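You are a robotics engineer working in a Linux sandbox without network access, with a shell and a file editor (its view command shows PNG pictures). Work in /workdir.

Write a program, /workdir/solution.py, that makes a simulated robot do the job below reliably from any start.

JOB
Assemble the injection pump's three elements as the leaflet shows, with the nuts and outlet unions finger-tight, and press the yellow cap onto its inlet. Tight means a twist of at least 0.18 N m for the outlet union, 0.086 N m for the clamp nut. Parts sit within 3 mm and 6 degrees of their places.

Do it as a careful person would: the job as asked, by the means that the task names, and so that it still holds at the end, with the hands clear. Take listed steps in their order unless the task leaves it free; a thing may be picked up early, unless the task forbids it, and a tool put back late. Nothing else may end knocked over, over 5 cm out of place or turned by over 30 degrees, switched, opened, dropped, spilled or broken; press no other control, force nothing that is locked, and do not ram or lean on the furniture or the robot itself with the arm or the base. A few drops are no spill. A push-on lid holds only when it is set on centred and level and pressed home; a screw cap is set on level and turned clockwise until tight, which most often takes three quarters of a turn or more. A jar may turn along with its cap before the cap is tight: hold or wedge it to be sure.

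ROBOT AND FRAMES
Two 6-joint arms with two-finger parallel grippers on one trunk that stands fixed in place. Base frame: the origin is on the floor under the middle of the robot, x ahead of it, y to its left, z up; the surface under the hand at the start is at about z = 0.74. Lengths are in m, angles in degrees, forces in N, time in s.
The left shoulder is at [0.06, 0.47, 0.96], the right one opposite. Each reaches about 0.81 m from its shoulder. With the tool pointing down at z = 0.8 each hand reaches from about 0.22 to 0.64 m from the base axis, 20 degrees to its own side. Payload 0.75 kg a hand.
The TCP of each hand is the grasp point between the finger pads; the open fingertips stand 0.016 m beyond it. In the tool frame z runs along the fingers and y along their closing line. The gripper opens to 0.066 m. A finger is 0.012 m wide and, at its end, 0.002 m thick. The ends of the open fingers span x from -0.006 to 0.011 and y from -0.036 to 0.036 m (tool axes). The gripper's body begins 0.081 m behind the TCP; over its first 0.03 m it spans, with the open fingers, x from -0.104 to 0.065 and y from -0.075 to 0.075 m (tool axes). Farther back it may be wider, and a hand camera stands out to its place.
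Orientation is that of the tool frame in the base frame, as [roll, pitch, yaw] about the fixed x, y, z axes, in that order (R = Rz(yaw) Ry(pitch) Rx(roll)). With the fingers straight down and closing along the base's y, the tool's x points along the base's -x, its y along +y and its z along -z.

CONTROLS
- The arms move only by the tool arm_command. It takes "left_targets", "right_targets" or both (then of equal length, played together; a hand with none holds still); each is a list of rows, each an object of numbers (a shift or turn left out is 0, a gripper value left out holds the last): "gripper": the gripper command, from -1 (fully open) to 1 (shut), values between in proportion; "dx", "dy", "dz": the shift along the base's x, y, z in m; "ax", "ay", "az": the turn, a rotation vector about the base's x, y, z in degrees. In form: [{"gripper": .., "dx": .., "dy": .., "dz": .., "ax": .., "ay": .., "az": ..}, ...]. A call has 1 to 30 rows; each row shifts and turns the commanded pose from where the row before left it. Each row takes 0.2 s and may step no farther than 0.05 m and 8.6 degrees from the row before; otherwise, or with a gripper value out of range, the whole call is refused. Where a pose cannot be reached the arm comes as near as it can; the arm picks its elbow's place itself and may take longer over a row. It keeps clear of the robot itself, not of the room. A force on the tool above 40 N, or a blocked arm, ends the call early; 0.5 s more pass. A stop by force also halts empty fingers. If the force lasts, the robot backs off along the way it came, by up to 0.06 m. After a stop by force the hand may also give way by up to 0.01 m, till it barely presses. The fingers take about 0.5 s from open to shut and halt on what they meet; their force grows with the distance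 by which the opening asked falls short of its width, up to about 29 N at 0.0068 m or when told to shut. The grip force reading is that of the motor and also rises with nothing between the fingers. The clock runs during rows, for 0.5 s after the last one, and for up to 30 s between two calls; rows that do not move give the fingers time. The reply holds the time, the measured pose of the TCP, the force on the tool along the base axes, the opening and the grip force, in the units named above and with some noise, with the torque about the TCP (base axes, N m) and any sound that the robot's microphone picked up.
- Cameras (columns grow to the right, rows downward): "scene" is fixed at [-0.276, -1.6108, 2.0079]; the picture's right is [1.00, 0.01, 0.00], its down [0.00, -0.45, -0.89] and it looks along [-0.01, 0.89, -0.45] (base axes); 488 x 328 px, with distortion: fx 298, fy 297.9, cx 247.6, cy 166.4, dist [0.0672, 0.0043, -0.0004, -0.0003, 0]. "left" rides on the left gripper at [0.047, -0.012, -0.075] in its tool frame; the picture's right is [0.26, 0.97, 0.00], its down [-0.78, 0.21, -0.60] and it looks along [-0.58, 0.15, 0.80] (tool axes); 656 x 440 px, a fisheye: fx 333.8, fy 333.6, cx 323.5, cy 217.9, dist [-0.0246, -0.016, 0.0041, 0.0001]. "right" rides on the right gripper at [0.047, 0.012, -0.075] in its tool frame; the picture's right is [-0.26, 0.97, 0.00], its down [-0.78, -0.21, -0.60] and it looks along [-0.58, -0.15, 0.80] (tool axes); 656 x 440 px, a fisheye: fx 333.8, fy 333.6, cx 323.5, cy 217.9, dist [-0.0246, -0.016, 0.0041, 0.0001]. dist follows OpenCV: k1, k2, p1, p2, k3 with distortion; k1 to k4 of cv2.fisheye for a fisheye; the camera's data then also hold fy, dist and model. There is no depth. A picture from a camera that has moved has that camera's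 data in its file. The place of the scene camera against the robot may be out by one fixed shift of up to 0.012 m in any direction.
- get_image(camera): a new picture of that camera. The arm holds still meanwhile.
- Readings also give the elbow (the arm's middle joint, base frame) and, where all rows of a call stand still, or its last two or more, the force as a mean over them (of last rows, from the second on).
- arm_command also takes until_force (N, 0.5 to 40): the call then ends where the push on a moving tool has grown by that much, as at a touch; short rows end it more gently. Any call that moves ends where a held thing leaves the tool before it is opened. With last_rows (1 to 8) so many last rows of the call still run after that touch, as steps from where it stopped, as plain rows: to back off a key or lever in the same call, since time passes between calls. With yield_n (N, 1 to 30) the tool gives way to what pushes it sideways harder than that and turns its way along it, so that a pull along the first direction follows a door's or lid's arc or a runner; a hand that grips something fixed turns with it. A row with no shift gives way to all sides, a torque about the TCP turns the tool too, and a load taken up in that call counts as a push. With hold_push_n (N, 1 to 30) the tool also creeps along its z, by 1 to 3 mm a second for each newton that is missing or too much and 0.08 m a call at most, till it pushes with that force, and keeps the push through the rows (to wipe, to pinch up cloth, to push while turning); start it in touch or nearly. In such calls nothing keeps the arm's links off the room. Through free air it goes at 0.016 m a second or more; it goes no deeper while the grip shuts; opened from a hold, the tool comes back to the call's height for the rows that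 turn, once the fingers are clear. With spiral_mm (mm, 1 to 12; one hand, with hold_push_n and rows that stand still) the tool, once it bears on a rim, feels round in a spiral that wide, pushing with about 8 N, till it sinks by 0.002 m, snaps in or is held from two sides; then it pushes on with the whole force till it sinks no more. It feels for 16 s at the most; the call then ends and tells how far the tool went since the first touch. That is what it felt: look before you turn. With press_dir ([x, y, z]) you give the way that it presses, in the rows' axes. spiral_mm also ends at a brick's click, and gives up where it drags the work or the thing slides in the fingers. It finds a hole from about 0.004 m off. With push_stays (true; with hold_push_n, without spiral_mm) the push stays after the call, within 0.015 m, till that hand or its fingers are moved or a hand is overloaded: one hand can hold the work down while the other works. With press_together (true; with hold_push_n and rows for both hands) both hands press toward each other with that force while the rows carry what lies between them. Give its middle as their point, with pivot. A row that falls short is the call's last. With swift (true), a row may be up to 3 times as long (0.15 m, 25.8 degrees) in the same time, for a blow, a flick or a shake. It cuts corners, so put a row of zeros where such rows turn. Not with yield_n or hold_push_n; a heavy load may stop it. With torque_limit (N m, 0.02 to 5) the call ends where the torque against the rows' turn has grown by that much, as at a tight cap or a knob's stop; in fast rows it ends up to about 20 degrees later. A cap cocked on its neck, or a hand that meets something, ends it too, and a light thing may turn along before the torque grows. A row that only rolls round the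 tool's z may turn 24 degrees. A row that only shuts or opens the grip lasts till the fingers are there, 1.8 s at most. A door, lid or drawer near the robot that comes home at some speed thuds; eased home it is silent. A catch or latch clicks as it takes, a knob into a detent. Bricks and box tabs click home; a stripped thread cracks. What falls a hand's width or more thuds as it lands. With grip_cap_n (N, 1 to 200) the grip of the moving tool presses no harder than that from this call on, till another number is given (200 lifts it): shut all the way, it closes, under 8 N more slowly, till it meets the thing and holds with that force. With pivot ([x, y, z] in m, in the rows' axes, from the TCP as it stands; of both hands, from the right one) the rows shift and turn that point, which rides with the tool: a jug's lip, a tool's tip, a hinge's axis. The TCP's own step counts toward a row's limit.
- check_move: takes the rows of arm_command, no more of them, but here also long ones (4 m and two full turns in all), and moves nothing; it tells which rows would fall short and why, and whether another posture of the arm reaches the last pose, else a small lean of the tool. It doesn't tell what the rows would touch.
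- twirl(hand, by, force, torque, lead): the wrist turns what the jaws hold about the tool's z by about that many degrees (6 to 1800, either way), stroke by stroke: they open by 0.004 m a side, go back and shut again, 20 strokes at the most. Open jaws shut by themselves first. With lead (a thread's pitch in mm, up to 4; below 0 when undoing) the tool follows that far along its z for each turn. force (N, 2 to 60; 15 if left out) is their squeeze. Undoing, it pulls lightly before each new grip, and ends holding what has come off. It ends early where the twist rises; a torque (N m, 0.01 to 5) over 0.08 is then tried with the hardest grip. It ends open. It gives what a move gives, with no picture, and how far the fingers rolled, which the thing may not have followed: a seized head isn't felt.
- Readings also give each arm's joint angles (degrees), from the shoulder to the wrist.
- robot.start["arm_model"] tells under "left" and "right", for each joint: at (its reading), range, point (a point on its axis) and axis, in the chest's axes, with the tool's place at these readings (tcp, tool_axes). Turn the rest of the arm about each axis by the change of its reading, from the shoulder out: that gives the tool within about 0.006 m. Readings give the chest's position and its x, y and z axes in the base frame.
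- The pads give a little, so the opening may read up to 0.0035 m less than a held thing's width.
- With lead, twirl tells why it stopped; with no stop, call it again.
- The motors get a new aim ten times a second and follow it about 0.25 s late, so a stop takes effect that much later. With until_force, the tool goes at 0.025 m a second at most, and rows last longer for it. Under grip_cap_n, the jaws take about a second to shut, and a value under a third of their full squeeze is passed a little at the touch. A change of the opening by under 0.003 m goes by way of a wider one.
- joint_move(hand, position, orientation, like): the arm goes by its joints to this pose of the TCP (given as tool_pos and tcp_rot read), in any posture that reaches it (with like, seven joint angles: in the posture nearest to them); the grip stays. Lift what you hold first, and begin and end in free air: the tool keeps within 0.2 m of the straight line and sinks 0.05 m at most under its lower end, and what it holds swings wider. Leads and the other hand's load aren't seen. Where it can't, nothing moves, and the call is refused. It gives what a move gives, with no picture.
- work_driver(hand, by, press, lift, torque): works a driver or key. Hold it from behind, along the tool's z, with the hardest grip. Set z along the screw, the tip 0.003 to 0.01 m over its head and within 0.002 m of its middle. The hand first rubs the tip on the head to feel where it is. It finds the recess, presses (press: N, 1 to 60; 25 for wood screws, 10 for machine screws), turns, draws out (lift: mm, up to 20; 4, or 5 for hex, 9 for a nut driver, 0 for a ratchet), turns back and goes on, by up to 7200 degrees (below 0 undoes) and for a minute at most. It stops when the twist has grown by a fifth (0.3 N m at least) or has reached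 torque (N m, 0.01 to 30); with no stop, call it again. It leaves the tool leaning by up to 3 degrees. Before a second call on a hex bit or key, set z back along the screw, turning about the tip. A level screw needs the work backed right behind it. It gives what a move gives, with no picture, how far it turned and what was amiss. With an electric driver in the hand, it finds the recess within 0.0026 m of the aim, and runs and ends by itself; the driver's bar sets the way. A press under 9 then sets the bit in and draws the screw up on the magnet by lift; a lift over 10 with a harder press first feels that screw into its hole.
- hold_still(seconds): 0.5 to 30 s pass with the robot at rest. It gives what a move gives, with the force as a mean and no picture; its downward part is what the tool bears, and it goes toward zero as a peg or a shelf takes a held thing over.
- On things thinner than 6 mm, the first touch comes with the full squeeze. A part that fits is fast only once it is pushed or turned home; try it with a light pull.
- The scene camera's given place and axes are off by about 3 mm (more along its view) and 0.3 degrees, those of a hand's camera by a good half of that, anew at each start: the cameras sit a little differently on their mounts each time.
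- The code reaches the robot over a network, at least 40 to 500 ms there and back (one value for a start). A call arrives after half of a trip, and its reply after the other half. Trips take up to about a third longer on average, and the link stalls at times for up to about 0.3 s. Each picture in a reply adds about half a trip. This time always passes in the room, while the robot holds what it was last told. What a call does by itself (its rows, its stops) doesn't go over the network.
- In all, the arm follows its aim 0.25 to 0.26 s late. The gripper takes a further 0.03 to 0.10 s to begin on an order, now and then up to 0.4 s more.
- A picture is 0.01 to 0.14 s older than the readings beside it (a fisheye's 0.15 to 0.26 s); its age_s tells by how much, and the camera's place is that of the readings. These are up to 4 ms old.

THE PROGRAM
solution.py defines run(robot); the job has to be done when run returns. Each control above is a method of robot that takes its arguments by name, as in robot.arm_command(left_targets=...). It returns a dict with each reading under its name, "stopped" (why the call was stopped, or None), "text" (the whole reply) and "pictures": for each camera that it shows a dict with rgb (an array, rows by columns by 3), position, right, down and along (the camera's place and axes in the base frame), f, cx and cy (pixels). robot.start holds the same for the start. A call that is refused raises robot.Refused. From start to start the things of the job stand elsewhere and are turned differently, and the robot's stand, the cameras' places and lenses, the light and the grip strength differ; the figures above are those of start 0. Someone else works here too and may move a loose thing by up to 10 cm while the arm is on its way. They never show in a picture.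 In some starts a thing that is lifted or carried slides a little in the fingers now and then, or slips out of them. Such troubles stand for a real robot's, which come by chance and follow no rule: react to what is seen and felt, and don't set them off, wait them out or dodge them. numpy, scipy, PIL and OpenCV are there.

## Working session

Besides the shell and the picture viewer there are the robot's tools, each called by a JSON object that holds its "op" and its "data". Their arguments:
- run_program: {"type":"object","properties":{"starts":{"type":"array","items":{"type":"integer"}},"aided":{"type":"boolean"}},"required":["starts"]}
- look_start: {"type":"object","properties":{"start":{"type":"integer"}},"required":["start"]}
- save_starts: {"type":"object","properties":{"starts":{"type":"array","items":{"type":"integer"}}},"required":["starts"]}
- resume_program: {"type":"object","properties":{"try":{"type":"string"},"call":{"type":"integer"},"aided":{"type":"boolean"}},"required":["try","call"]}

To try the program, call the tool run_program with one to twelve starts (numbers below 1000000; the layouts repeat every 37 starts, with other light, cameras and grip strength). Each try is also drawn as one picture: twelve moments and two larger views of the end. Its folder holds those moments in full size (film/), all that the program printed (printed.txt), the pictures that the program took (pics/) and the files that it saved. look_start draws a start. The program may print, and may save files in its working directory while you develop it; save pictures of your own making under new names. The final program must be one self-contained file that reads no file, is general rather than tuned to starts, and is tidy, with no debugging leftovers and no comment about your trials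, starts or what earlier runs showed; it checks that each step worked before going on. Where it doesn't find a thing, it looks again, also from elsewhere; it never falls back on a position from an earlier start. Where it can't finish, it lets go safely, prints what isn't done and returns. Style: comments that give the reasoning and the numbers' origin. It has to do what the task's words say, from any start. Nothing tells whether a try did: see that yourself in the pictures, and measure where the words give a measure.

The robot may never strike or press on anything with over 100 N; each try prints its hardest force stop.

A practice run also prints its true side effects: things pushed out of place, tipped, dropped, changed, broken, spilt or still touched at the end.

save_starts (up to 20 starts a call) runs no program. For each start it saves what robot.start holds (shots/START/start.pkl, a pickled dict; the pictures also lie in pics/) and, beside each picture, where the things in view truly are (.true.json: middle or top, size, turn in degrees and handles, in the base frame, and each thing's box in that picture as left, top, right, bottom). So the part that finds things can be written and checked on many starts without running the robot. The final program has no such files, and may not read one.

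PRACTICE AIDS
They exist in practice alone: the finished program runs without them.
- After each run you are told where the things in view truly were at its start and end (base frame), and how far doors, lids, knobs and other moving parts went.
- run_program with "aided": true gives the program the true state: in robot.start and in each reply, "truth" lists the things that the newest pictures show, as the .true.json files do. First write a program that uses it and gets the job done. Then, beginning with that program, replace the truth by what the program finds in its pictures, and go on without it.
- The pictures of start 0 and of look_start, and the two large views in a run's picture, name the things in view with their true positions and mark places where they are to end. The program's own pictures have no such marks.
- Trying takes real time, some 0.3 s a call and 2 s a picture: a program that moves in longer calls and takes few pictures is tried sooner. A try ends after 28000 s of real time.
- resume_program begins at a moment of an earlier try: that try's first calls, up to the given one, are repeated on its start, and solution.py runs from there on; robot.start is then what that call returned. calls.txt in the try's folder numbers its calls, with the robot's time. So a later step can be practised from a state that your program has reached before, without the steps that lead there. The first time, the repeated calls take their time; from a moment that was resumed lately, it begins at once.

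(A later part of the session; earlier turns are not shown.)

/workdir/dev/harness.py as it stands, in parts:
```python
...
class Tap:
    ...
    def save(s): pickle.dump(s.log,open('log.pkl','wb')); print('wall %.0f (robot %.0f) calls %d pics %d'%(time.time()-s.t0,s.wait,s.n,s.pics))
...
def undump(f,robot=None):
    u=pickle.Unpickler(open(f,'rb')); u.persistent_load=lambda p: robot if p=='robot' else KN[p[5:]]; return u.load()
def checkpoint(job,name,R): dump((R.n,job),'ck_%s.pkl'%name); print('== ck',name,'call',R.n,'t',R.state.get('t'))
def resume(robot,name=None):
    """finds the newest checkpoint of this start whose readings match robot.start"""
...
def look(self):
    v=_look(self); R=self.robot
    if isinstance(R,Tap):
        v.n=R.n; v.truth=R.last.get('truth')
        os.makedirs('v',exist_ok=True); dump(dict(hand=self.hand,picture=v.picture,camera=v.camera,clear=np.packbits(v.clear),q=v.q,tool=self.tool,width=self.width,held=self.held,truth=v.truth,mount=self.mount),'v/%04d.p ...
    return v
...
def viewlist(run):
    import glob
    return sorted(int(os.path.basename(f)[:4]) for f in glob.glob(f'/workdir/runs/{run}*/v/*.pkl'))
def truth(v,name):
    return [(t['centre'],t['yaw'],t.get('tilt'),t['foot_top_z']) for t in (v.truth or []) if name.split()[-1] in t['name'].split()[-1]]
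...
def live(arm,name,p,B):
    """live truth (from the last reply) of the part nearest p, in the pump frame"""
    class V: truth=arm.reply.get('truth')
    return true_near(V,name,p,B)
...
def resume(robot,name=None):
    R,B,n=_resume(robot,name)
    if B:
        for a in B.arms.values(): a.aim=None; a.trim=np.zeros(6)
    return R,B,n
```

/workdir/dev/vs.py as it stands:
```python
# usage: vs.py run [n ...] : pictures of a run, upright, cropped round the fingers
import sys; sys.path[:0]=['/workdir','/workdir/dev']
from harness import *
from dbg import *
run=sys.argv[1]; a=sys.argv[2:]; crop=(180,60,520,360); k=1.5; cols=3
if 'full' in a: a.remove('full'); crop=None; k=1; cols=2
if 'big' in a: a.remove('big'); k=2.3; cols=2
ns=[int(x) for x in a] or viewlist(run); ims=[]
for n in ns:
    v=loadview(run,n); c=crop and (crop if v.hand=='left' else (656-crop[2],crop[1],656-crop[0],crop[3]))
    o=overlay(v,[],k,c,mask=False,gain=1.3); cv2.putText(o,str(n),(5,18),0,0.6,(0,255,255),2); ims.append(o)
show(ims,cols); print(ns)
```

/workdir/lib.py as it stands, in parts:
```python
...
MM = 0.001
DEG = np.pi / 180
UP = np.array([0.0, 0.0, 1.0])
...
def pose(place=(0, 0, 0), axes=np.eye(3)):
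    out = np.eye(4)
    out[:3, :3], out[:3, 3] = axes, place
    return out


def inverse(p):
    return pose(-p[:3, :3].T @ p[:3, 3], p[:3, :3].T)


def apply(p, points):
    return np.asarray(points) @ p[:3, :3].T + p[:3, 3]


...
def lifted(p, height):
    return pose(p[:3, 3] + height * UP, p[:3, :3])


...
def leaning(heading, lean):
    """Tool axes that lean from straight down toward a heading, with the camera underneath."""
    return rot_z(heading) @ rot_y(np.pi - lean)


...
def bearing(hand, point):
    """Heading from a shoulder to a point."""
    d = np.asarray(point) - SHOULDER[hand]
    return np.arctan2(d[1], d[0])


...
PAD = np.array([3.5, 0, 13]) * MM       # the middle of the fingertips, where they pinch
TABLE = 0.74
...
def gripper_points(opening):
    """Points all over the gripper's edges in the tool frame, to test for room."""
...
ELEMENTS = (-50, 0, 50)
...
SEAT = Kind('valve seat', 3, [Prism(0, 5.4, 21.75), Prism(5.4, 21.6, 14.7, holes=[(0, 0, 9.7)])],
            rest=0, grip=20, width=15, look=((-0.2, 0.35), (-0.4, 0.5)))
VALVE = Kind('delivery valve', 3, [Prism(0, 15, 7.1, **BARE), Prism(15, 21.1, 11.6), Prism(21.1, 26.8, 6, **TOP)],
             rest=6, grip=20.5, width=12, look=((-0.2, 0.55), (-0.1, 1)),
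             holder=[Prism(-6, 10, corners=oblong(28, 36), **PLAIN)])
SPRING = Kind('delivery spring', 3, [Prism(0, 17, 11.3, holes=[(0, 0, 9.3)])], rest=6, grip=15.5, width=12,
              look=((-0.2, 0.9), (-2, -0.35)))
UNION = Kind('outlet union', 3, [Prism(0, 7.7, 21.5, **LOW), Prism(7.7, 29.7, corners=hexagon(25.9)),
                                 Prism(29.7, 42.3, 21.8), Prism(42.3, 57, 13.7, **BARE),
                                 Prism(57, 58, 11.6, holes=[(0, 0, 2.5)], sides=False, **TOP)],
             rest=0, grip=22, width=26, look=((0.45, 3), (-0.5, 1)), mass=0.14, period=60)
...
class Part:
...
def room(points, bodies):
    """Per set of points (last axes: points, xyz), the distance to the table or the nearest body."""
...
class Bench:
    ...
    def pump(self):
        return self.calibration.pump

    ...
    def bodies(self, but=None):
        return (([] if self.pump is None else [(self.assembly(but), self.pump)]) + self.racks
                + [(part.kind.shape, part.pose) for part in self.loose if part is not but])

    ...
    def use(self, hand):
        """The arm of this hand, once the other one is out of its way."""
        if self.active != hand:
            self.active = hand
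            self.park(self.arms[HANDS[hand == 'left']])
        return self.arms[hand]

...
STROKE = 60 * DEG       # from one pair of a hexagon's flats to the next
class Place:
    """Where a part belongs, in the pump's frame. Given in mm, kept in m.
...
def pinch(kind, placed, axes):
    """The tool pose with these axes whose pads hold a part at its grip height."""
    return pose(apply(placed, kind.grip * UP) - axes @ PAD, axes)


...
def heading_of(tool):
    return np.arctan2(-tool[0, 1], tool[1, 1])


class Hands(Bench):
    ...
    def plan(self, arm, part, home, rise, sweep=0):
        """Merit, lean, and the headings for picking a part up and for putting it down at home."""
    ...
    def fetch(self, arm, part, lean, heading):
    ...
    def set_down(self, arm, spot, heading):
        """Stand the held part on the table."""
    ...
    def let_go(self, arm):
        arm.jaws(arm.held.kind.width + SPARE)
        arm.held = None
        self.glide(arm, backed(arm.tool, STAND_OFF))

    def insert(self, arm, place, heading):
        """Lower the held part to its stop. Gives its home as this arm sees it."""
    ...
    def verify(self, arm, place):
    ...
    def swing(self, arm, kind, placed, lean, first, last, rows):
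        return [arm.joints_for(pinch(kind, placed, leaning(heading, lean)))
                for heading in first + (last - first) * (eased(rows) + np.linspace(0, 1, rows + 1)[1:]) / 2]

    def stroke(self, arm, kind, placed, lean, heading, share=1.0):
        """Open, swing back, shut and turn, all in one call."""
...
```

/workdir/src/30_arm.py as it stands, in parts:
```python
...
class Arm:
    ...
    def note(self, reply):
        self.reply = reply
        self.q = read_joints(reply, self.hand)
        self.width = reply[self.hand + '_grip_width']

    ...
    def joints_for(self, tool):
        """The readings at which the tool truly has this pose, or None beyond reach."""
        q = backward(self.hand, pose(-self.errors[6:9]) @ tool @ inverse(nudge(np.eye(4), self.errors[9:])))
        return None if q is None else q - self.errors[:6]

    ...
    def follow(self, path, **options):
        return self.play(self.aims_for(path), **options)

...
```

```bash
cd /workdir; cat runs/030_start0/printed.txt | head -30; python3 dev/vs.py 030
```

```text
resumed from 029_start0/ck_nut1.pkl 0.8
plan 9.57 15.00 46.14 56.85
inspect [-0.3 0.4 0.3 0.  0.  0.6] 0.78 143
hone [ 1.5 1.4 -0.5]
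hone [ 0.2 1.2 -0.9]
closed 0.0130 [-0.1 -1.1 1.1 0. -0.1 0. ]
lifted True 0.0130 [ 1.  0.4 0.8 0. -0.4 0.2]
in hand [-0.1 -0.4 -0.2 -0.3 0.2 0.7] 0.67 157
down [ 0.3 1.1 -0.2 0.  0. 57.7]
plan 8.19 20.00 -62.32 -13.62
inspect [ 1.1 0.2 -0.1 0.  0.  1.8] 0.74 141
hone [-0.3 -1.5 -0.8]
hone [-0.5 -0.8 0.5]
closed 0.0134 [ 0.3 0.4 -0.4 -0.1 0.2 -0.3]
lifted True 0.0134 [-1.  0.6 -0.1 0.1 0.2 0.2]
in hand [-0.9 0.2 0.7 1.7 6.4 1.5] 0.42 149
pump [ 0. -0.4 -0.3 -0.1 0.  0. ] 0.63 1080
hone [ 3.3 -1.5 1.2]
hone [ 0.9 2.5 -0.6]
hone [ 1.7 -0.4 1. ]
hone [0.2 0.7 0. ]
hone [ 0.  0.8 -0.1]
  at [ 0.8 -0.9 13.7 -0.6 -0.3 107.4]
[ -0.4  0.  7.2 -73.4]
0 7.04 True [ -0.3  0.3  6.3 -73.5] 13.40 0.11
4 6.20 True [ -0.6  1.4  5.6 -73.8] 13.40 0.0600
8 5.37 True [ -0.5  0.  5. -73.5] 13.40 0.11
9 5.16 True [ -0.5 -0.4  2. -73.7] 16.70 0.0600
12 4.54 True [ -0.6  0.7  4.2 -73.8] 13.30 0.11
15 3.91 True [ -0.3 -1.2  1.5 -73.5] 16.80 0.14
[340, 348, 356, 365, 460, 464, 474, 478, 482]
```

View /workdir/pics/m1.png

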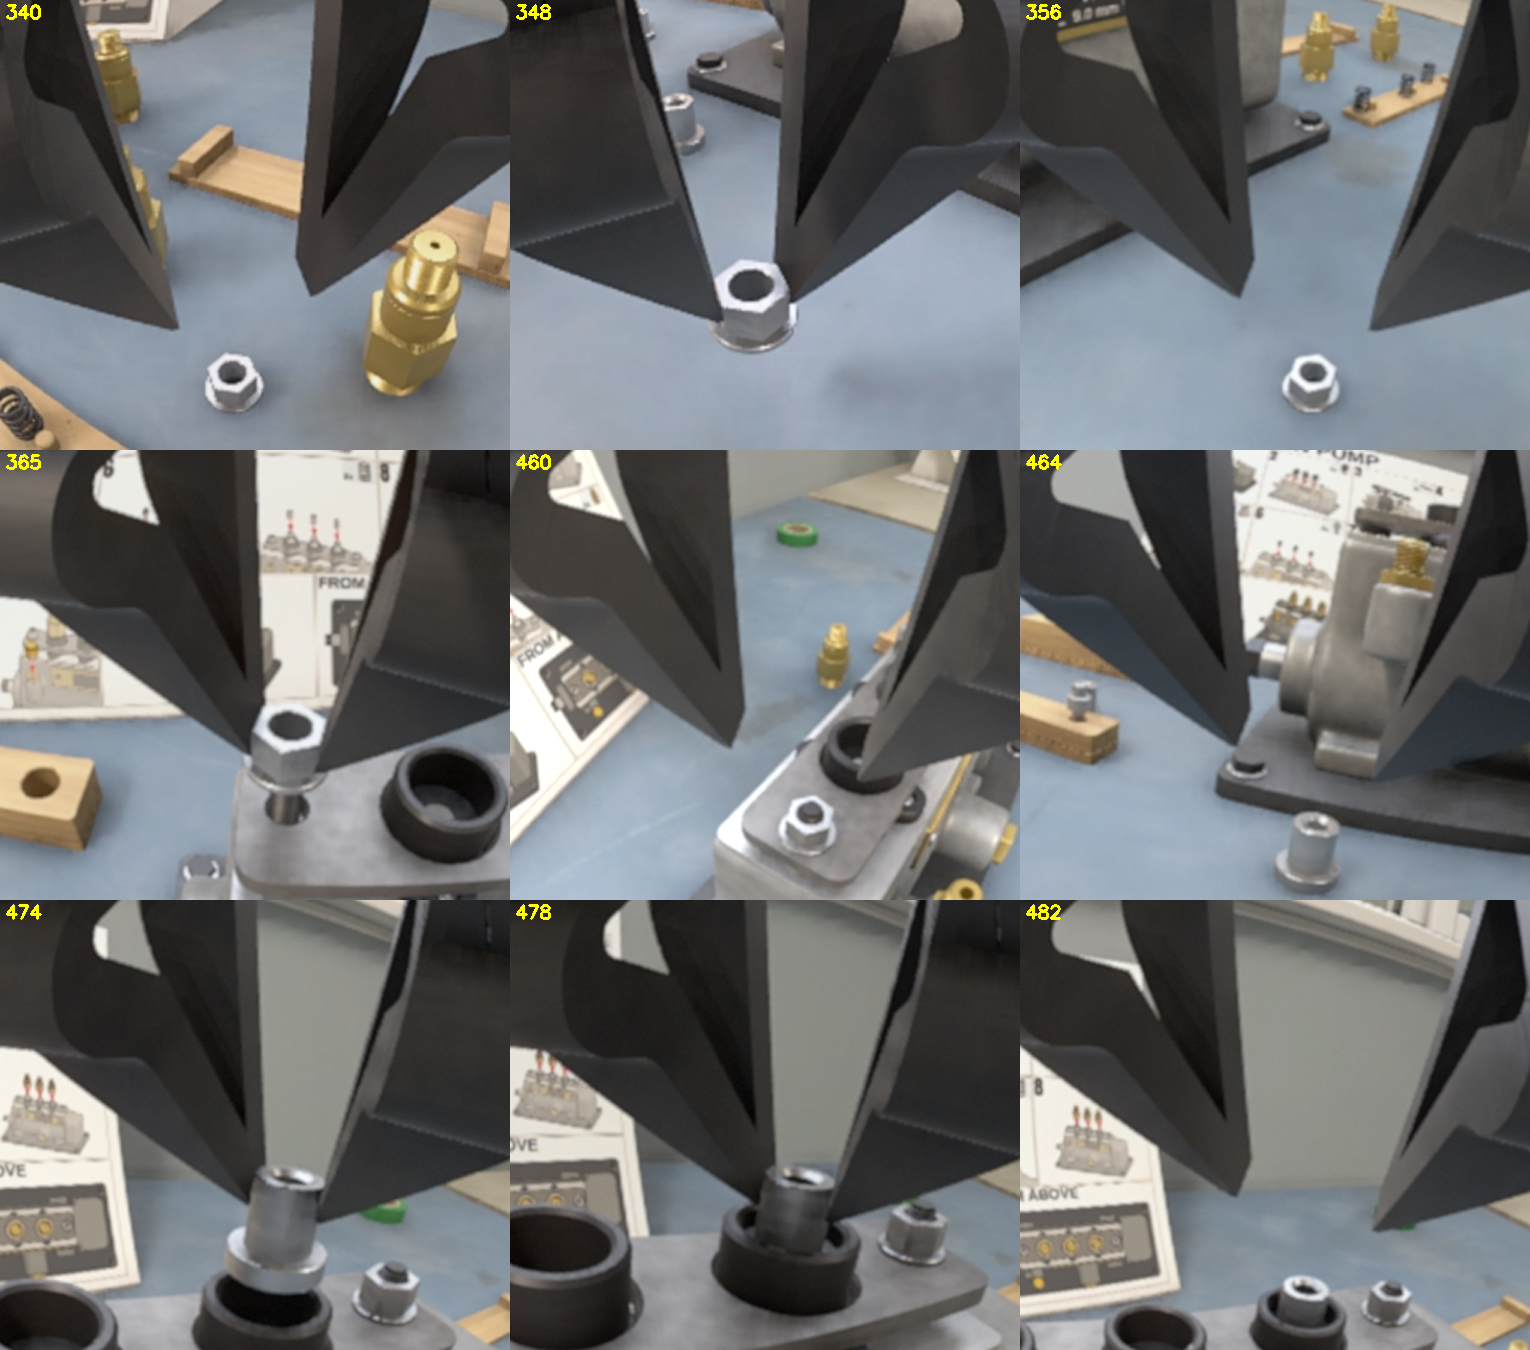

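```bash
cd /workdir
cat > solution.py <<'E'
import sys; sys.path[:0]=['/workdir','/workdir/dev']
from harness import *
def run(robot):
    R,B,name=resume(robot); B.__class__=Hands
    try:
      B.built[-1].pose=pose((0,-0.05,0.011))
      for hand,place in [('left',Place(SEAT,0,y,11,13,5)) for y in (0,50)]+[('left',Place(VALVE,0,y,18,15,3)) for y in ELEMENTS]+[('right',Place(SPRING,0,y,39,6,1)) for y in (50,0,-50)]:
        K=place.kind; arm=B.use(hand); note('----',K.name,place.pose[1,3])
        m,lean,pick,put,part=max(((*B.plan(arm,p,lifted(B.pump@place.pose,place.stop),place.entry+0.02),p) for p in B.loose if p.kind is K),key=lambda o:o[0]); note('plan',m,lean/DEG,pick/DEG,put/DEG)
        if m<0:
            spot=pose((0.38,0.02,TABLE))
            m,lean,pick,put,part=max(((*B.plan(arm,p,spot,0.03),p) for p in B.loose if p.kind is K),key=lambda o:o[0]); note('plan',m,lean/DEG,pick/DEG,put/DEG)
            B.fetch(arm,part,lean,pick); part=B.set_down(arm,spot,put); arm=B.use('left')
            m,lean,pick,put=B.plan(arm,part,lifted(B.pump@place.pose,place.stop),place.entry+0.02); note('plan',m,lean/DEG,pick/DEG,put/DEG)
        B.fetch(arm,part,lean,pick); B.insert(arm,place,put); B.let_go(arm); B.verify(arm,place); B.built.append(Part(K,place.pose))
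        checkpoint(B,K.name.split()[-1]+str(sum(p.kind is K for p in B.built)),R)
    finally: R.save()
E
```

```text
(no output)
```

{"op": "resume_program", "data": {"try": "030_start0", "call": 482, "aided": true}}

```text
start 0: the program ran to its end; ended at 1515 s after 185 calls; force stops 0; side effects: none; picture: runs/031_start0/film.png
truly, at the start (base frame, m): flanged barrel middle [0.65, 0.363, 0.776], turned -90.0 degrees; valve seat middle [0.453, 0.29, 0.751], turned -72.0 degrees; delivery valve middle [0.495, 0.353, 0.759], turned -90.0 degrees; delivery spring middle [0.498, -0.182, 0.755], turned -103.0 degrees; flanged barrel middle [0.65, 0.305, 0.776], turned -90.0 degrees; valve seat middle [0.529, 0.255, 0.751], turned -97.0 degrees; delivery valve middle [0.495, 0.295, 0.759], turned -90.0 degrees; delivery spring middle [0.495, -0.239, 0.755], turned -89.0 degrees; flanged barrel middle [0.65, 0.247, 0.776], turned -90.0 degrees; valve seat middle [0.443, 0.117, 0.751], turned -79.0 degrees; delivery valve middle [0.495, 0.237, 0.759], turned -90.0 degrees; delivery spring middle [0.503, -0.289, 0.755], turned -84.0 degrees; clamp plate middle [0.65, -0.28, 0.759], turned -90.0 degrees; outlet union middle [0.676, -0.125, 0.769], turned -80.0 degrees; outlet union middle [0.575, -0.222, 0.769], turned -90.0 degrees; outlet union middle [0.578, -0.331, 0.769], turned -101.0 degrees
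truly, at the end (base frame, m): flanged barrel middle [0.565, 0.08, 0.858], turned -90.0 degrees; valve seat middle [0.565, 0.08, 0.885], turned -143.0 degrees; delivery valve middle [0.564, 0.029, 0.895], turned -166.0 degrees; delivery spring middle [0.565, -0.019, 0.912], turned -131.0 degrees; flanged barrel middle [0.565, 0.03, 0.858], turned -90.0 degrees; valve seat middle [0.564, 0.03, 0.885], turned -153.0 degrees; delivery valve middle [0.565, 0.08, 0.896], turned -143.0 degrees; delivery spring middle [0.565, 0.079, 0.912], turned -64.0 degrees; flanged barrel middle [0.565, -0.02, 0.858], turned -90.0 degrees; valve seat middle [0.565, -0.019, 0.885], turned -115.0 degrees; delivery valve middle [0.564, -0.02, 0.895], turned -144.0 degrees; delivery spring middle [0.563, 0.029, 0.912], turned -88.0 degrees; clamp plate middle [0.565, 0.029, 0.873], turned -90.0 degrees; outlet union middle [0.676, -0.125, 0.769], turned -80.0 degrees; outlet union middle [0.575, -0.222, 0.769], turned -90.0 degrees; outlet union middle [0.578, -0.331, 0.769], turned -101.0 degrees
2 0.4 -0.2]
in hand [ 0.4 -0.2 1.1 -0.1 -0.3 0. ] 0.61 72
pump [ 0. -0.2 -0.2 0. -0.1 0. ] 0.56 1107
hone [-0.3 -1.2 -5.8]
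hone [-0.7 1.1 -2.7]
hone [-0.3 -0.4 0. ]
  at [ 0.2  0.  2.  0.1  0.3 -54. ]
pump [-0.3 0.1 -0.2 0.  0.  0. ] 0.61 914
verify [ 0.3 0.1 0.6 0.6 -0.2 0. ] 0.68 59 ([0.0, 50.0, 33.0], -143.0, 0, 19)
== ck valve3 call 587 t 1331.9
---- delivery spring 0.0500
plan -inf 0.0000 0.0000 0.0000
plan 11.00 15.00 28.10 56.85
inspect [0.7 1.1 0.2 0. 0. 0. ] 0.70 74
hone [ 0.9 0.9 -1.5]
hone [-0.8 0. -1.1]
closed 0.0102 [ 0.3 0.2 0.6 0.1 0.2 -0.2]
lifted True 0.0102 [-0.8 0.1 -1.9 -0.2 0.4 0.2]
in hand [ 0.2 -0.2 1.2 -0.3 -0.3 0. ] 0.64 64
down [-0.3 -0.5 -0.5 0.  0. 29. ]
plan 8.98 25.00 -29.64 -36.60
inspect [ 0.8 -0.1 0.  0.  0.  0. ] 0.68 74
hone [ 2.2 -0.8 -1.3]
hone [ 0.5 0.1 -1.1]
closed 0.0105 [-0.6 -0.5 1.2 -0.5 0.  0.2]
lifted True 0.0105 [ 0.3 -0.5 0. -0.2 -0.2 0.1]
in hand [ 0.4 -0.1 0.3 -0.1 -0.7 0. ] 0.67 68
pump [-0.2 -0.1 0.  0. -0.1 0. ] 0.55 1078
hone [-1.2 -1. -6.4]
hone [-0.1 -0.7 1.9]
hone [-0.6 -0.3 0.9]
hone [ 0.2 1.1 -0.5]
hone [-0.5 0.3 -1.7]
  at [ 1.7 -2.1 4.1 -0.4 -0.3 21.2]
pump [ 0.  0.1 -0.2 0. -0.1 0. ] 0.61 855
verify [-0.4 -0.7 0.6 1.7 2.1 0.1] 0.64 75 ([0.0, 49.0, 49.0], -64.0, 0, 40)
== ck spring1 call 626 t 1422.7
---- delivery spring 0.0000
plan 7.76 50.00 47.52 44.85
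inspect [1.7 1.3 0.1 0. 0. 0. ] 0.74 77
hone [ 0.2 -0.4 -0.7]
closed 0.0107 [-0.5 0.5 0.4 -0.1 -0.1 0.2]
lifted True 0.0107 [-3.3 0.9 -3. -0.1 0.6 0.6]
in hand [ 0.2 -0.4 -0.7 0. -1.2 0. ] 0.57 79
pump [ 0.2 0.5 -0.1 0.  0.  0. ] 0.59 700
hone [ 0.  1.8 -4.1]
hone [-1.2 0.3 1.2]
hone [ 0. -1.  0.5]
hone [-0.4 -0.6 0. ]
hone [-0.2 -0.7 -0.3]
  at [ 0. -0.2 0.9 0.1 0.3 -3.4]
pump [ 0. -0.1 -0.4 0.  0.  0. ] 0.65 563
verify [ 0.1 0. -0.5 0.  0.4 0. ] 0.67 66 ([-2.0, -1.0, 49.0], -88.0, 0, 40)
== ck spring2 call 647 t 1472.0
---- delivery spring -0.0500
plan 8.09 40.00 70.88 41.88
inspect [-0.8 1.1 0.  0.  0.  0. ] 0.67 77
hone [ 0.8 1.5 -0.5]
hone [-0.7 1. -0.3]
hone [ 0.9 -0.2 -0.8]
closed 0.0104 [-0.6 0.  0.9 -0.2 0.  0.1]
lifted True 0.0104 [-0.5 -0.9 -1.2 -0.3 0.  0. ]
in hand [ 0.1 -0.4 -0.5 -0.1 -0.8 0. ] 0.50 76
pump [ 0.2 0.2 -0.1 0. -0.1 0. ] 0.65 903
hone [ 0.5 0.5 -4.4]
hone [ 0.2 0.1 -2.5]
hone [ 0.1 -0.2 0.5]
  at [ 0.5  2.1  1.  0.4 -0.3 -29.6]
pump [-0.1 0.2 0.3 -0.1 -0.1 0. ] 0.68 722
verify [-0.5 0.8 -1.2 -0.6 1.5 0. ] 0.61 69 ([0.0, -49.0, 49.0], -131.0, 0, 40)
== ck spring3 call 667 t 1514.2
wall 539 (robot 509) calls 667 pics 26
```

```bash
cd /workdir; cat runs/031_start0/printed.txt | grep -v hone; python3 -c "
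import sys; sys.path[:0]=['/workdir','/workdir/dev']
from harness import *
print(viewlist('031'))"
```

```text
resumed from 030_start0/ck_seat1.pkl 1.4
---- valve seat 0.0000
plan 7.69 35.00 14.01 -40.01
inspect [ 1.5 0.4 -0.7 0.  0.  0. ] 0.75 131
closed 0.0130 [-0.5 0.3 1.1 -0.4 0.2 0. ]
lifted True 0.0130 [-1. -0.6 -1.4 -0.2 0.3 -0.2]
in hand [-0.6 0.9 1.  0.6 -0.5 0. ] 0.76 184
pump [-0.4 -0.1 0.3 0.  0.  0.1] 0.59 910
  at [ 0.2 -0.4  5.  -0.1  0. -54.8]
pump [ 0.1 -0.1 0. -0.1 0.  0.1] 0.60 745
verify [ 0.1 0.  1.2 0. -0.7 0. ] 0.85 76 ([0.0, 0.0, 22.0], -151.0, 0, 11)
== ck seat2 call 504 t 1160.8
---- valve seat 0.0500
plan 8.47 25.00 26.62 -36.60
inspect [ 0.4 -0.1 -0.4 0.  0.  0. ] 0.79 141
closed 0.0133 [-0.9 0.2 0.9 -0.2 0.4 -0.3]
lifted True 0.0133 [-0.4 0.2 -0.8 -0.3 -0.1 0.5]
in hand [ 0.3 0.3 0.5 0.8 -0.7 0. ] 0.75 174
pump [ 0.1 -0.3 -0.5 0. -0.1 0. ] 0.56 1089
  at [ 0.8 -1.1 15.  0.1 -0.8 -63.5]
pump [-0.4 0.2 0.3 0. -0.1 0. ] 0.57 968
verify [ 0.1 -0.2 1. -0.2 -0.6 0. ] 0.87 83 ([0.0, 50.0, 22.0], -143.0, 0, 11)
== ck seat3 call 525 t 1203.0
---- delivery valve -0.0500
plan 4.87 40.00 10.51 -43.11
inspect [ 0.7 -0.1 0.  0.  0.  0. ] 0.62 61
closed 0.0104 [-0.2 0.4 1.1 -0.3 0.4 0.2]
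lifted True 0.0104 [-0.6 0.4 -2.4 0.  0.  0. ]
in hand [ 0.4 -0.3 0.4 -0.4 -0.5 0. ] 0.59 78
pump [-0.1 0.1 0.3 0.  0.  0.1] 0.48 753
  at [ -0.1 -0.3  2.  0.2 -0.1 -54.5]
pump [-0.3 -0.1 0.5 0. -0.1 0.1] 0.55 755
verify [ 0. -0.1 0.5 0.4 -0.7 0. ] 0.69 60 ([-1.0, -50.0, 32.0], -144.0, 0, 19)
== ck valve1 call 547 t 1248.8
---- delivery valve 0.0000
plan 5.86 30.00 36.11 -40.01
inspect [0.5 0.2 0. 0. 0. 0. ] 0.71 57
closed 0.0108 [-1.4 -0.2 0.5 0.1 0.6 0.2]
lifted True 0.0108 [ 0.3 -0.4 0.  0.1 0.3 -0.1]
in hand [-0.2 0.3 0.1 -0.2 -0.2 0. ] 0.62 78
pump [-0.1 -0.1 0.3 0. -0.1 0.1] 0.55 1063
  at [ 0.9 -0.2  1.8  0.1 -0.3 -77.2]
pump [ 0.1 -0.1 0. -0.1 0.  0. ] 0.59 889
verify [ 0.3 0.  1. -0.1 0.  0. ] 0.64 60 ([0.0, 0.0, 33.0], -167.0, 0, 19)
== ck valve2 call 566 t 1290.8
---- delivery valve 0.0500
plan 7.22 25.00 16.78 -36.60
inspect [ 0.5 -0.2 0.1 0.  0.  0. ] 0.66 57
closed 0.0104 [ 0.6 0.8 1.4 0.1 -0.6 0. ]
lifted True 0.0104 [-1.9 0.7 -1.6 0.2 0.4 -0.2]
in hand [ 0.4 -0.2 1.1 -0.1 -0.3 0. ] 0.61 72
pump [ 0. -0.2 -0.2 0. -0.1 0. ] 0.56 1107
  at [ 0.2  0.  2.  0.1  0.3 -54. ]
pump [-0.3 0.1 -0.2 0.  0.  0. ] 0.61 914
verify [ 0.3 0.1 0.6 0.6 -0.2 0. ] 0.68 59 ([0.0, 50.0, 33.0], -143.0, 0, 19)
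== ck valve3 call 587 t 1331.9
---- delivery spring 0.0500
plan -inf 0.0000 0.0000 0.0000
plan 11.00 15.00 28.10 56.85
inspect [0.7 1.1 0.2 0. 0. 0. ] 0.70 74
closed 0.0102 [ 0.3 0.2 0.6 0.1 0.2 -0.2]
lifted True 0.0102 [-0.8 0.1 -1.9 -0.2 0.4 0.2]
in hand [ 0.2 -0.2 1.2 -0.3 -0.3 0. ] 0.64 64
down [-0.3 -0.5 -0.5 0.  0. 29. ]
plan 8.98 25.00 -29.64 -36.60
inspect [ 0.8 -0.1 0.  0.  0.  0. ] 0.68 74
closed 0.0105 [-0.6 -0.5 1.2 -0.5 0.  0.2]
lifted True 0.0105 [ 0.3 -0.5 0. -0.2 -0.2 0.1]
in hand [ 0.4 -0.1 0.3 -0.1 -0.7 0. ] 0.67 68
pump [-0.2 -0.1 0.  0. -0.1 0. ] 0.55 1078
  at [ 1.7 -2.1 4.1 -0.4 -0.3 21.2]
pump [ 0.  0.1 -0.2 0. -0.1 0. ] 0.61 855
verify [-0.4 -0.7 0.6 1.7 2.1 0.1] 0.64 75 ([0.0, 49.0, 49.0], -64.0, 0, 40)
== ck spring1 call 626 t 1422.7
---- delivery spring 0.0000
plan 7.76 50.00 47.52 44.85
inspect [1.7 1.3 0.1 0. 0. 0. ] 0.74 77
closed 0.0107 [-0.5 0.5 0.4 -0.1 -0.1 0.2]
lifted True 0.0107 [-3.3 0.9 -3. -0.1 0.6 0.6]
in hand [ 0.2 -0.4 -0.7 0. -1.2 0. ] 0.57 79
pump [ 0.2 0.5 -0.1 0.  0.  0. ] 0.59 700
  at [ 0. -0.2 0.9 0.1 0.3 -3.4]
pump [ 0. -0.1 -0.4 0.  0.  0. ] 0.65 563
verify [ 0.1 0. -0.5 0.  0.4 0. ] 0.67 66 ([-2.0, -1.0, 49.0], -88.0, 0, 40)
== ck spring2 call 647 t 1472.0
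---- delivery spring -0.0500
plan 8.09 40.00 70.88 41.88
inspect [-0.8 1.1 0.  0.  0.  0. ] 0.67 77
closed 0.0104 [-0.6 0.  0.9 -0.2 0.  0.1]
lifted True 0.0104 [-0.5 -0.9 -1.2 -0.3 0.  0. ]
in hand [ 0.1 -0.4 -0.5 -0.1 -0.8 0. ] 0.50 76
pump [ 0.2 0.2 -0.1 0. -0.1 0. ] 0.65 903
  at [ 0.5  2.1  1.  0.4 -0.3 -29.6]
pump [-0.1 0.2 0.3 -0.1 -0.1 0. ] 0.68 722
verify [-0.5 0.8 -1.2 -0.6 1.5 0. ] 0.61 69 ([0.0, -49.0, 49.0], -131.0, 0, 40)
== ck spring3 call 667 t 1514.2
wall 539 (robot 509) calls 667 pics 26
[486, 495, 504, 507, 516, 525, 528, 539, 547, 550, 558, 566, 569, 580, 587, 592, 600, 608, 617, 626, 630, 638, 647, 650, 660, 667]
```

```bash
cd /workdir
cat > solution.py <<'E'
import sys; sys.path[:0]=['/workdir','/workdir/dev']
from harness import *
def run(robot):
    R,B,name=resume(robot); B.__class__=Hands
    try:
      K=UNION; arm=B.use('right'); spot=pose((0.38,0.02,TABLE))
      m,lean,pick,put,part=max(((*B.plan(arm,p,spot,0.03),p) for p in B.loose if p.kind is K),key=lambda o:o[0]); note('plan',m,lean/DEG,pick/DEG,put/DEG)
      B.fetch(arm,part,lean,pick); part=B.set_down(arm,spot,put)
      arm=B.use('left'); place=Place(K,0,-50,17,41,6,1.5)
      m,lean,pick,put=B.plan(arm,part,B.pump@place.pose,0.05,STROKE); note('plan',m,lean/DEG,pick/DEG,put/DEG)
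      B.fetch(arm,part,lean,pick); B.lp=(lean,put,place); checkpoint(B,'unionheld',R)
      home=B.insert(arm,place,put); h=place.stop; v=arm.look(); U=lambda: live(arm,'union',home[:3,3],B); note(truth(v,'union'),truth(v,'spring'))
      def where():
          t=arm.tool; return np.r_[(apply(inverse(home),apply(t,PAD))-K.grip*UP)/MM,heading_of(t)/DEG]
      arm.follow(B.swing(arm,K,lifted(home,h-3*MM),lean,put,put-STROKE,12)); arm.held=None; note(where(),U())
      for k in range(6):
          h=max(h-place.pitch/6,0)
          ok=B.stroke(arm,K,lifted(home,h),lean,put)
          note(k,h/MM,ok,where(),arm.width/MM,arm.reply['left_torque'][2],U())
      v=arm.look(); note(truth(v,'union'),truth(v,'spring')); B.home=home
      checkpoint(B,'unionturn',R)
    finally: R.save()
E
```

```text
(no output)
```

{"op": "resume_program", "data": {"try": "031_start0", "call": 667, "aided": true}}

```text
start 0: the program crashed; ended at 1579 s after 29 calls; force stops 0; side effects: inject union1 is still touched; picture: runs/032_start0/film.png
truly, at the start (base frame, m): flanged barrel middle [0.65, 0.363, 0.776], turned -90.0 degrees; valve seat middle [0.453, 0.29, 0.751], turned -72.0 degrees; delivery valve middle [0.495, 0.353, 0.759], turned -90.0 degrees; delivery spring middle [0.498, -0.182, 0.755], turned -103.0 degrees; flanged barrel middle [0.65, 0.305, 0.776], turned -90.0 degrees; valve seat middle [0.529, 0.255, 0.751], turned -97.0 degrees; delivery valve middle [0.495, 0.295, 0.759], turned -90.0 degrees; delivery spring middle [0.495, -0.239, 0.755], turned -89.0 degrees; flanged barrel middle [0.65, 0.247, 0.776], turned -90.0 degrees; valve seat middle [0.443, 0.117, 0.751], turned -79.0 degrees; delivery valve middle [0.495, 0.237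, 0.759], turned -90.0 degrees; delivery spring middle [0.503, -0.289, 0.755], turned -84.0 degrees; clamp plate middle [0.65, -0.28, 0.759], turned -90.0 degrees; outlet union middle [0.676, -0.125, 0.769], turned -80.0 degrees; outlet union middle [0.575, -0.222, 0.769], turned -90.0 degrees; outlet union middle [0.578, -0.331, 0.769], turned -101.0 degrees
truly, at the end (base frame, m): flanged barrel middle [0.565, 0.08, 0.858], turned -90.0 degrees; valve seat middle [0.565, 0.08, 0.885], turned -130.0 degrees; delivery valve middle [0.566, 0.03, 0.896], turned -164.0 degrees; delivery spring middle [0.565, -0.018, 0.912], turned -131.0 degrees; flanged barrel middle [0.565, 0.03, 0.858], turned -90.0 degrees; valve seat middle [0.565, 0.03, 0.885], turned -152.0 degrees; delivery valve middle [0.566, 0.08, 0.896], turned -142.0 degrees; delivery spring middle [0.565, 0.08, 0.912], turned -59.0 degrees; flanged barrel middle [0.565, -0.02, 0.858], turned -90.0 degrees; delivery valve middle [0.565, -0.019, 0.895], turned -144.0 degrees; delivery spring middle [0.566, 0.031, 0.912], turned -89.0 degrees; clamp plate middle [0.565, 0.029, 0.873], turned -90.0 degrees; outlet union middle [0.676, -0.125, 0.769], turned -80.0 degrees; outlet union middle [0.372, 0.013, 0.807], turned -58.0 degrees; outlet union middle [0.578, -0.331, 0.769], turned -101.0 degrees; clamp nut middle [0.565, 0.12, 0.881], turned -89.0 degrees
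resumed from 031_start0/ck_spring3.pkl 0.8
plan 10.81 15.00 32.18 56.85
inspect [ 0.4 0.8 1.3 -0.1 0. -1.3] 0.73 236
hone [ 0.1 1.8 -2. ]
hone [-1.1 0.4 -2.3]
hone [-0.9 0.2 -2.1]
hone [-0.6 0.3 -1.8]
hone [-0.1 0.6 0. ]
closed 0.0254 [-1.2 -0.4 -0.6 0.3 0.4 0.1]
lifted True 0.0254 [-1.5 -0.2 -3.7 0.  0.5 0.2]
in hand [-0.6 -1.3 0.9 0.4 -0.5 -0.4] 0.53 282
down [ 0.5 0.1 -0.2 0.  0. 56.4]
plan -inf 0.0000 0.0000 0.0000
inspect [ 0.5 0.4 -0.6 0.1 -0.1 1. ] 0.65 231
hone [ 3.1 -2.7 1.9]
hone [-0.8 0.4 -1.2]
closed 0.0257 [ 0.8 -0.3 1.3 -0.3 -0.5 0.1]
lifted True 0.0257 [-0.6 0.6 -2.4 0.3 0.2 0. ]
== ck unionheld call 696 t 1578.5
wall 76 (robot 71) calls 696 pics 3
Traceback (most recent call last):
  File "solution.py", line 12, in run
    home=B.insert(arm,place,put); h=place.stop; v=arm.look(); U=lambda: live(arm,'union',home[:3,3],B); note(truth(v,'union'),truth(v,'spring'))
  File "/workdir/lib.py", line 1325, in insert
    self.travel(arm, tool(place.entry + 30 * MM))
    ~~~~~~~~~~~^^^^^^^^^^^^^^^^^^^^^^^^^^^^^^^^^^
  File "/workdir/lib.py", line 1049, in travel
    raise Trouble('a pose is out of reach')
lib.Trouble: a pose is out of reach
```

```bash
cd /workdir; python3 dev/vs.py 032
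```

```text
[671, 682, 691]
```

View /workdir/pics/m1.png

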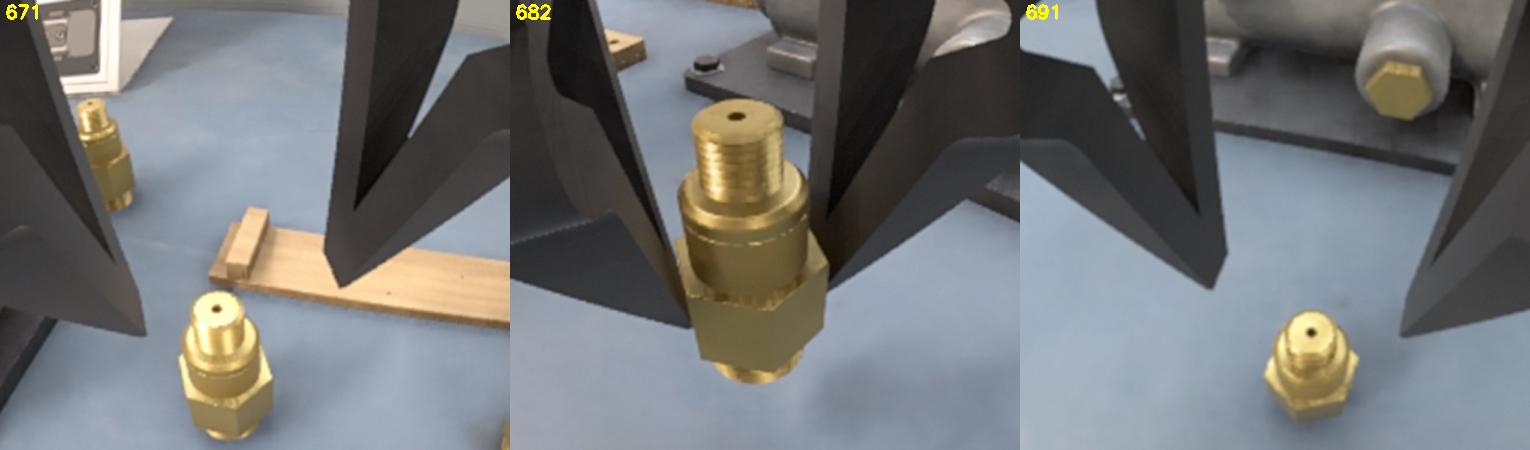

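```bash
cd /workdir; cat > dev/t23.py <<'E'
import sys; sys.path[:0]=['/workdir','/workdir/dev']
from harness import *
n,B=undump('runs/031_start0/ck_spring3.pkl'); P0=B.pump.copy()
def scan(hand,K,y,z,Ls):
    arm=B.arms[hand]; home=B.pump@pose((0,y*MM,z*MM)); print(hand,K.name,y,'bearing %.0f'%(bearing(hand,home[:3,3])/DEG),B.pump[:2,3])
    b=round(bearing(hand,home[:3,3])/DEG/5)*5
    for L in Ls:
        row=''
        for h in range(b-45,b+46,5):
            t=pinch(K,home,leaning(h*DEG,L*DEG)); q=arm.joints_for(t); r=room(apply(t,gripper_points(round(K.width+0.011,3)))[None],B.bodies())[0]/MM
            row+=' %2s/%-2.0f'%('--' if q is None else '%2.0f'%(q[2]/DEG),min(r,9))
        q=[arm.joints_for(lifted(pinch(K,home,leaning(b*DEG,L*DEG)),r)) for r in (0.05,0.07)]
        print('L',L,row,'| up',['--' if x is None else round(x[2]/DEG) for x in q], 'q4 %.0f'%(0 if q[0] is None else q[0][4]/DEG))
    print('    ',''.join(' %5d'%h for h in range(b-45,b+46,5)))
for xy in ((0.572,0.040),(0.573,0.020)):
    B.calibration.pump=pose((*xy,0.863),P0[:3,:3])
    scan('left',UNION,-50,17,(40,45,50,55,60)); scan('right',UNION,-50,17,(40,45,50,55,60))
scan('left',UNION,0,17,(35,40,45,50,55))
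E
python3 dev/t23.py; grep -h -i "pump" runs/009_start*/printed.txt | head -3; ls dev/sv*.pkl | head -1; python3 - <<'E'
import sys; sys.path[:0]=['/workdir','/workdir/dev']
print(open('/workdir/dev/sv.py').read())
E
```

```text
left outlet union -50 bearing -43 [0.57 0.04]
L 40  --/8  --/8  --/8  23/8  32/9  38/7  41/6  44/6  45/3  46/1  46/1  45/1  43/3  40/5  36/9  30/9  18/9  --/9  --/9  | up [38, 32] q4 53
L 45  --/-1 --/-1 30/3  38/2  44/6  48/4  51/3  53/3  54/2  55/-2 55/-2 54/-0 52/3  50/6  47/9  42/9  36/9  26/9  --/9  | up [49, 46] q4 41
L 50  --/0  30/-2 40/-0 46/3  51/2  55/1  58/-1 60/-0 61/0  62/-3 62/-4 61/0  60/3  57/7  54/9  50/9  45/9  37/9  25/9  | up [57, 55] q4 31
L 55  25/0  38/-2 47/-0 53/-2 57/-0 61/-2 64/-3 66/-1 67/-1 68/-4 68/-3 67/0  65/3  63/7  60/9  56/9  51/9  44/9  35/9  | up [64, 62] q4 21
L 60  33/-2 44/-2 52/-1 57/-2 62/-0 66/-2 68/-3 70/-1 72/-2 72/-4 72/-2 71/0  70/4  68/8  65/9  61/9  56/9  50/9  41/9  | up [69, 68] q4 12
        -90   -85   -80   -75   -70   -65   -60   -55   -50   -45   -40   -35   -30   -25   -20   -15   -10    -5     0
right outlet union -50 bearing 42 [0.57 0.04]
L 40  --/9  16/9  31/9  38/9  43/9  47/9  50/9  52/9  53/9  54/9  54/9  53/9  52/9  50/9  47/9  43/9  38/9  30/9  --/9  | up [47, 44] q4 51
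L 45  17/9  33/9  42/9  47/9  52/9  55/9  58/9  60/9  61/9  62/9  61/9  61/9  59/9  57/9  55/9  51/9  46/9  40/9  32/9  | up [57, 54] q4 41
L 50  32/9  42/9  49/9  54/9  58/9  61/9  64/9  66/9  67/9  68/9  68/9  67/9  66/9  64/9  61/9  58/9  53/9  48/9  40/9  | up [64, 61] q4 31
L 55  39/9  47/9  54/9  59/9  63/9  67/9  69/9  71/9  72/9  73/9  73/9  72/9  71/9  69/9  66/9  63/9  58/9  53/9  46/9  | up [70, 68] q4 22
L 60  44/9  52/9  58/9  63/9  67/9  71/9  73/9  75/9  77/9  77/9  77/9  76/9  75/9  73/9  70/9  67/9  62/9  57/9  51/9  | up [75, 73] q4 13
         -5     0     5    10    15    20    25    30    35    40    45    50    55    60    65    70    75    80    85
left outlet union -50 bearing -44 [0.57 0.02]
L 40  --/8  --/8  --/8  --/8  --/9  22/7  29/6  32/6  34/3  35/1  35/1  33/1  30/3  24/5  --/9  --/9  --/9  --/9  --/9  | up [20, '--'] q4 61
L 45  --/-1 --/-1 --/3  24/2  33/6  39/4  42/3  45/3  46/2  47/-2 47/-2 45/-0 43/3  40/6  35/9  27/9  --/9  --/9  --/9  | up [40, 35] q4 45
L 50  --/0  --/-2 28/-0 38/3  44/2  48/1  51/-1 53/-0 55/0  55/-3 55/-4 54/0  52/3  49/7  45/9  39/9  31/9  --/9  --/9  | up [50, 47] q4 34
L 55  --/0  26/-2 38/-0 45/-2 51/-0 55/-2 58/-3 60/-1 61/-1 62/-4 61/-3 60/0  58/3  56/7  52/9  47/9  40/9  30/9  --/9  | up [58, 55] q4 24
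L 60  --/-2 35/-2 45/-1 51/-2 56/-0 60/-2 63/-3 65/-1 66/-2 67/-4 66/-2 65/0  63/4  61/8  57/9  53/9  46/9  38/9  23/9  | up [64, 62] q4 15
        -90   -85   -80   -75   -70   -65   -60   -55   -50   -45   -40   -35   -30   -25   -20   -15   -10    -5     0
right outlet union -50 bearing 41 [0.57 0.02]
L 40  27/9  37/9  43/9  48/9  52/9  55/9  57/9  59/9  60/9  60/9  60/9  59/9  58/9  56/9  53/9  49/9  45/9  39/9  31/9  | up [54, 51] q4 48
L 45  38/9  45/9  51/9  55/9  59/9  62/9  64/9  65/9  66/9  67/9  67/9  66/9  64/9  62/9  60/9  56/9  52/9  47/9  40/9  | up [62, 60] q4 38
L 50  44/9  51/9  57/9  61/9  65/9  67/9  70/9  71/9  72/9  73/9  72/9  72/9  70/9  68/9  65/9  62/9  58/9  53/9  47/9  | up [69, 67] q4 29
L 55  49/9  56/9  61/9  66/9  69/9  72/9  74/9  76/9  77/9  77/9  77/9  76/9  75/9  73/9  70/9  67/9  63/9  58/9  51/9  | up [74, 72] q4 20
L 60  53/9  60/9  65/9  69/9  73/9  76/9  78/9  80/9  81/9  81/9  81/9  80/9  79/9  77/9  74/9  71/9  66/9  61/9  55/9  | up [79, 77] q4 11
         -5     0     5    10    15    20    25    30    35    40    45    50    55    60    65    70    75    80    85
left outlet union 0 bearing -41 [0.57 0.02]
L 35  --/9  --/9  29/9  35/9  40/9  43/9  45/9  47/6  47/4  48/3  47/2  46/3  44/6  41/8  37/9  32/9  22/9  --/9  --/9  | up [39, 34] q4 58
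L 40  23/9  34/9  41/9  46/9  50/7  52/6  54/6  56/3  57/1  57/1  56/1  55/3  53/5  51/9  48/9  43/9  37/9  29/9  --/9  | up [51, 47] q4 47
L 45  36/9  43/9  49/9  54/6  57/4  60/3  62/3  63/2  64/-2 64/-2 64/-0 62/3  61/6  58/9  55/9  51/9  46/9  39/9  30/9  | up [59, 56] q4 36
L 50  43/9  50/9  55/6  60/2  63/1  66/-1 68/-0 69/0  70/-3 70/-4 70/0  69/3  67/7  64/9  61/9  57/9  53/9  46/9  38/9  | up [66, 64] q4 27
L 55  49/9  55/9  60/6  65/2  68/-2 71/-3 73/-1 74/-1 75/-4 75/-3 75/0  74/3  72/7  69/9  66/9  62/9  58/9  52/9  44/9  | up [72, 70] q4 18
        -85   -80   -75   -70   -65   -60   -55   -50   -45   -40   -35   -30   -25   -20   -15   -10    -5     0     5
dev/sv0.pkl
from dbg import *
class Fake:
    def __init__(s,start): s.start=start
    def get_image(s,camera): return s.next
def load(n,run='009'):
    log=pickle.load(open(f'/workdir/runs/{run}_start{n}/log.pkl','rb')); R=Fake(log[0][2]); A={h:Arm(R,h) for h in HANDS}; V={h:[] for h in HANDS}; th={}
    for name,k,r in log[1:]:
        for t in r.get('truth') or []: th[t['name'],tuple(t['centre'])]=t
        if name=='get_image':
            h=k['camera']; A[h].note(k['state']); R.next=r; V[h].append(A[h].look())
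    return A,V,list(th.values())
def loadv(n):
    L,P,th,E=pickle.load(open(f'/workdir/dev/sv{n}.pkl','rb')); V=[]
    for h,p,c,m in L:
        v=View(p,c); v.clear=m; v.hand=h; V.append(v)
    return V,P,th,E
```

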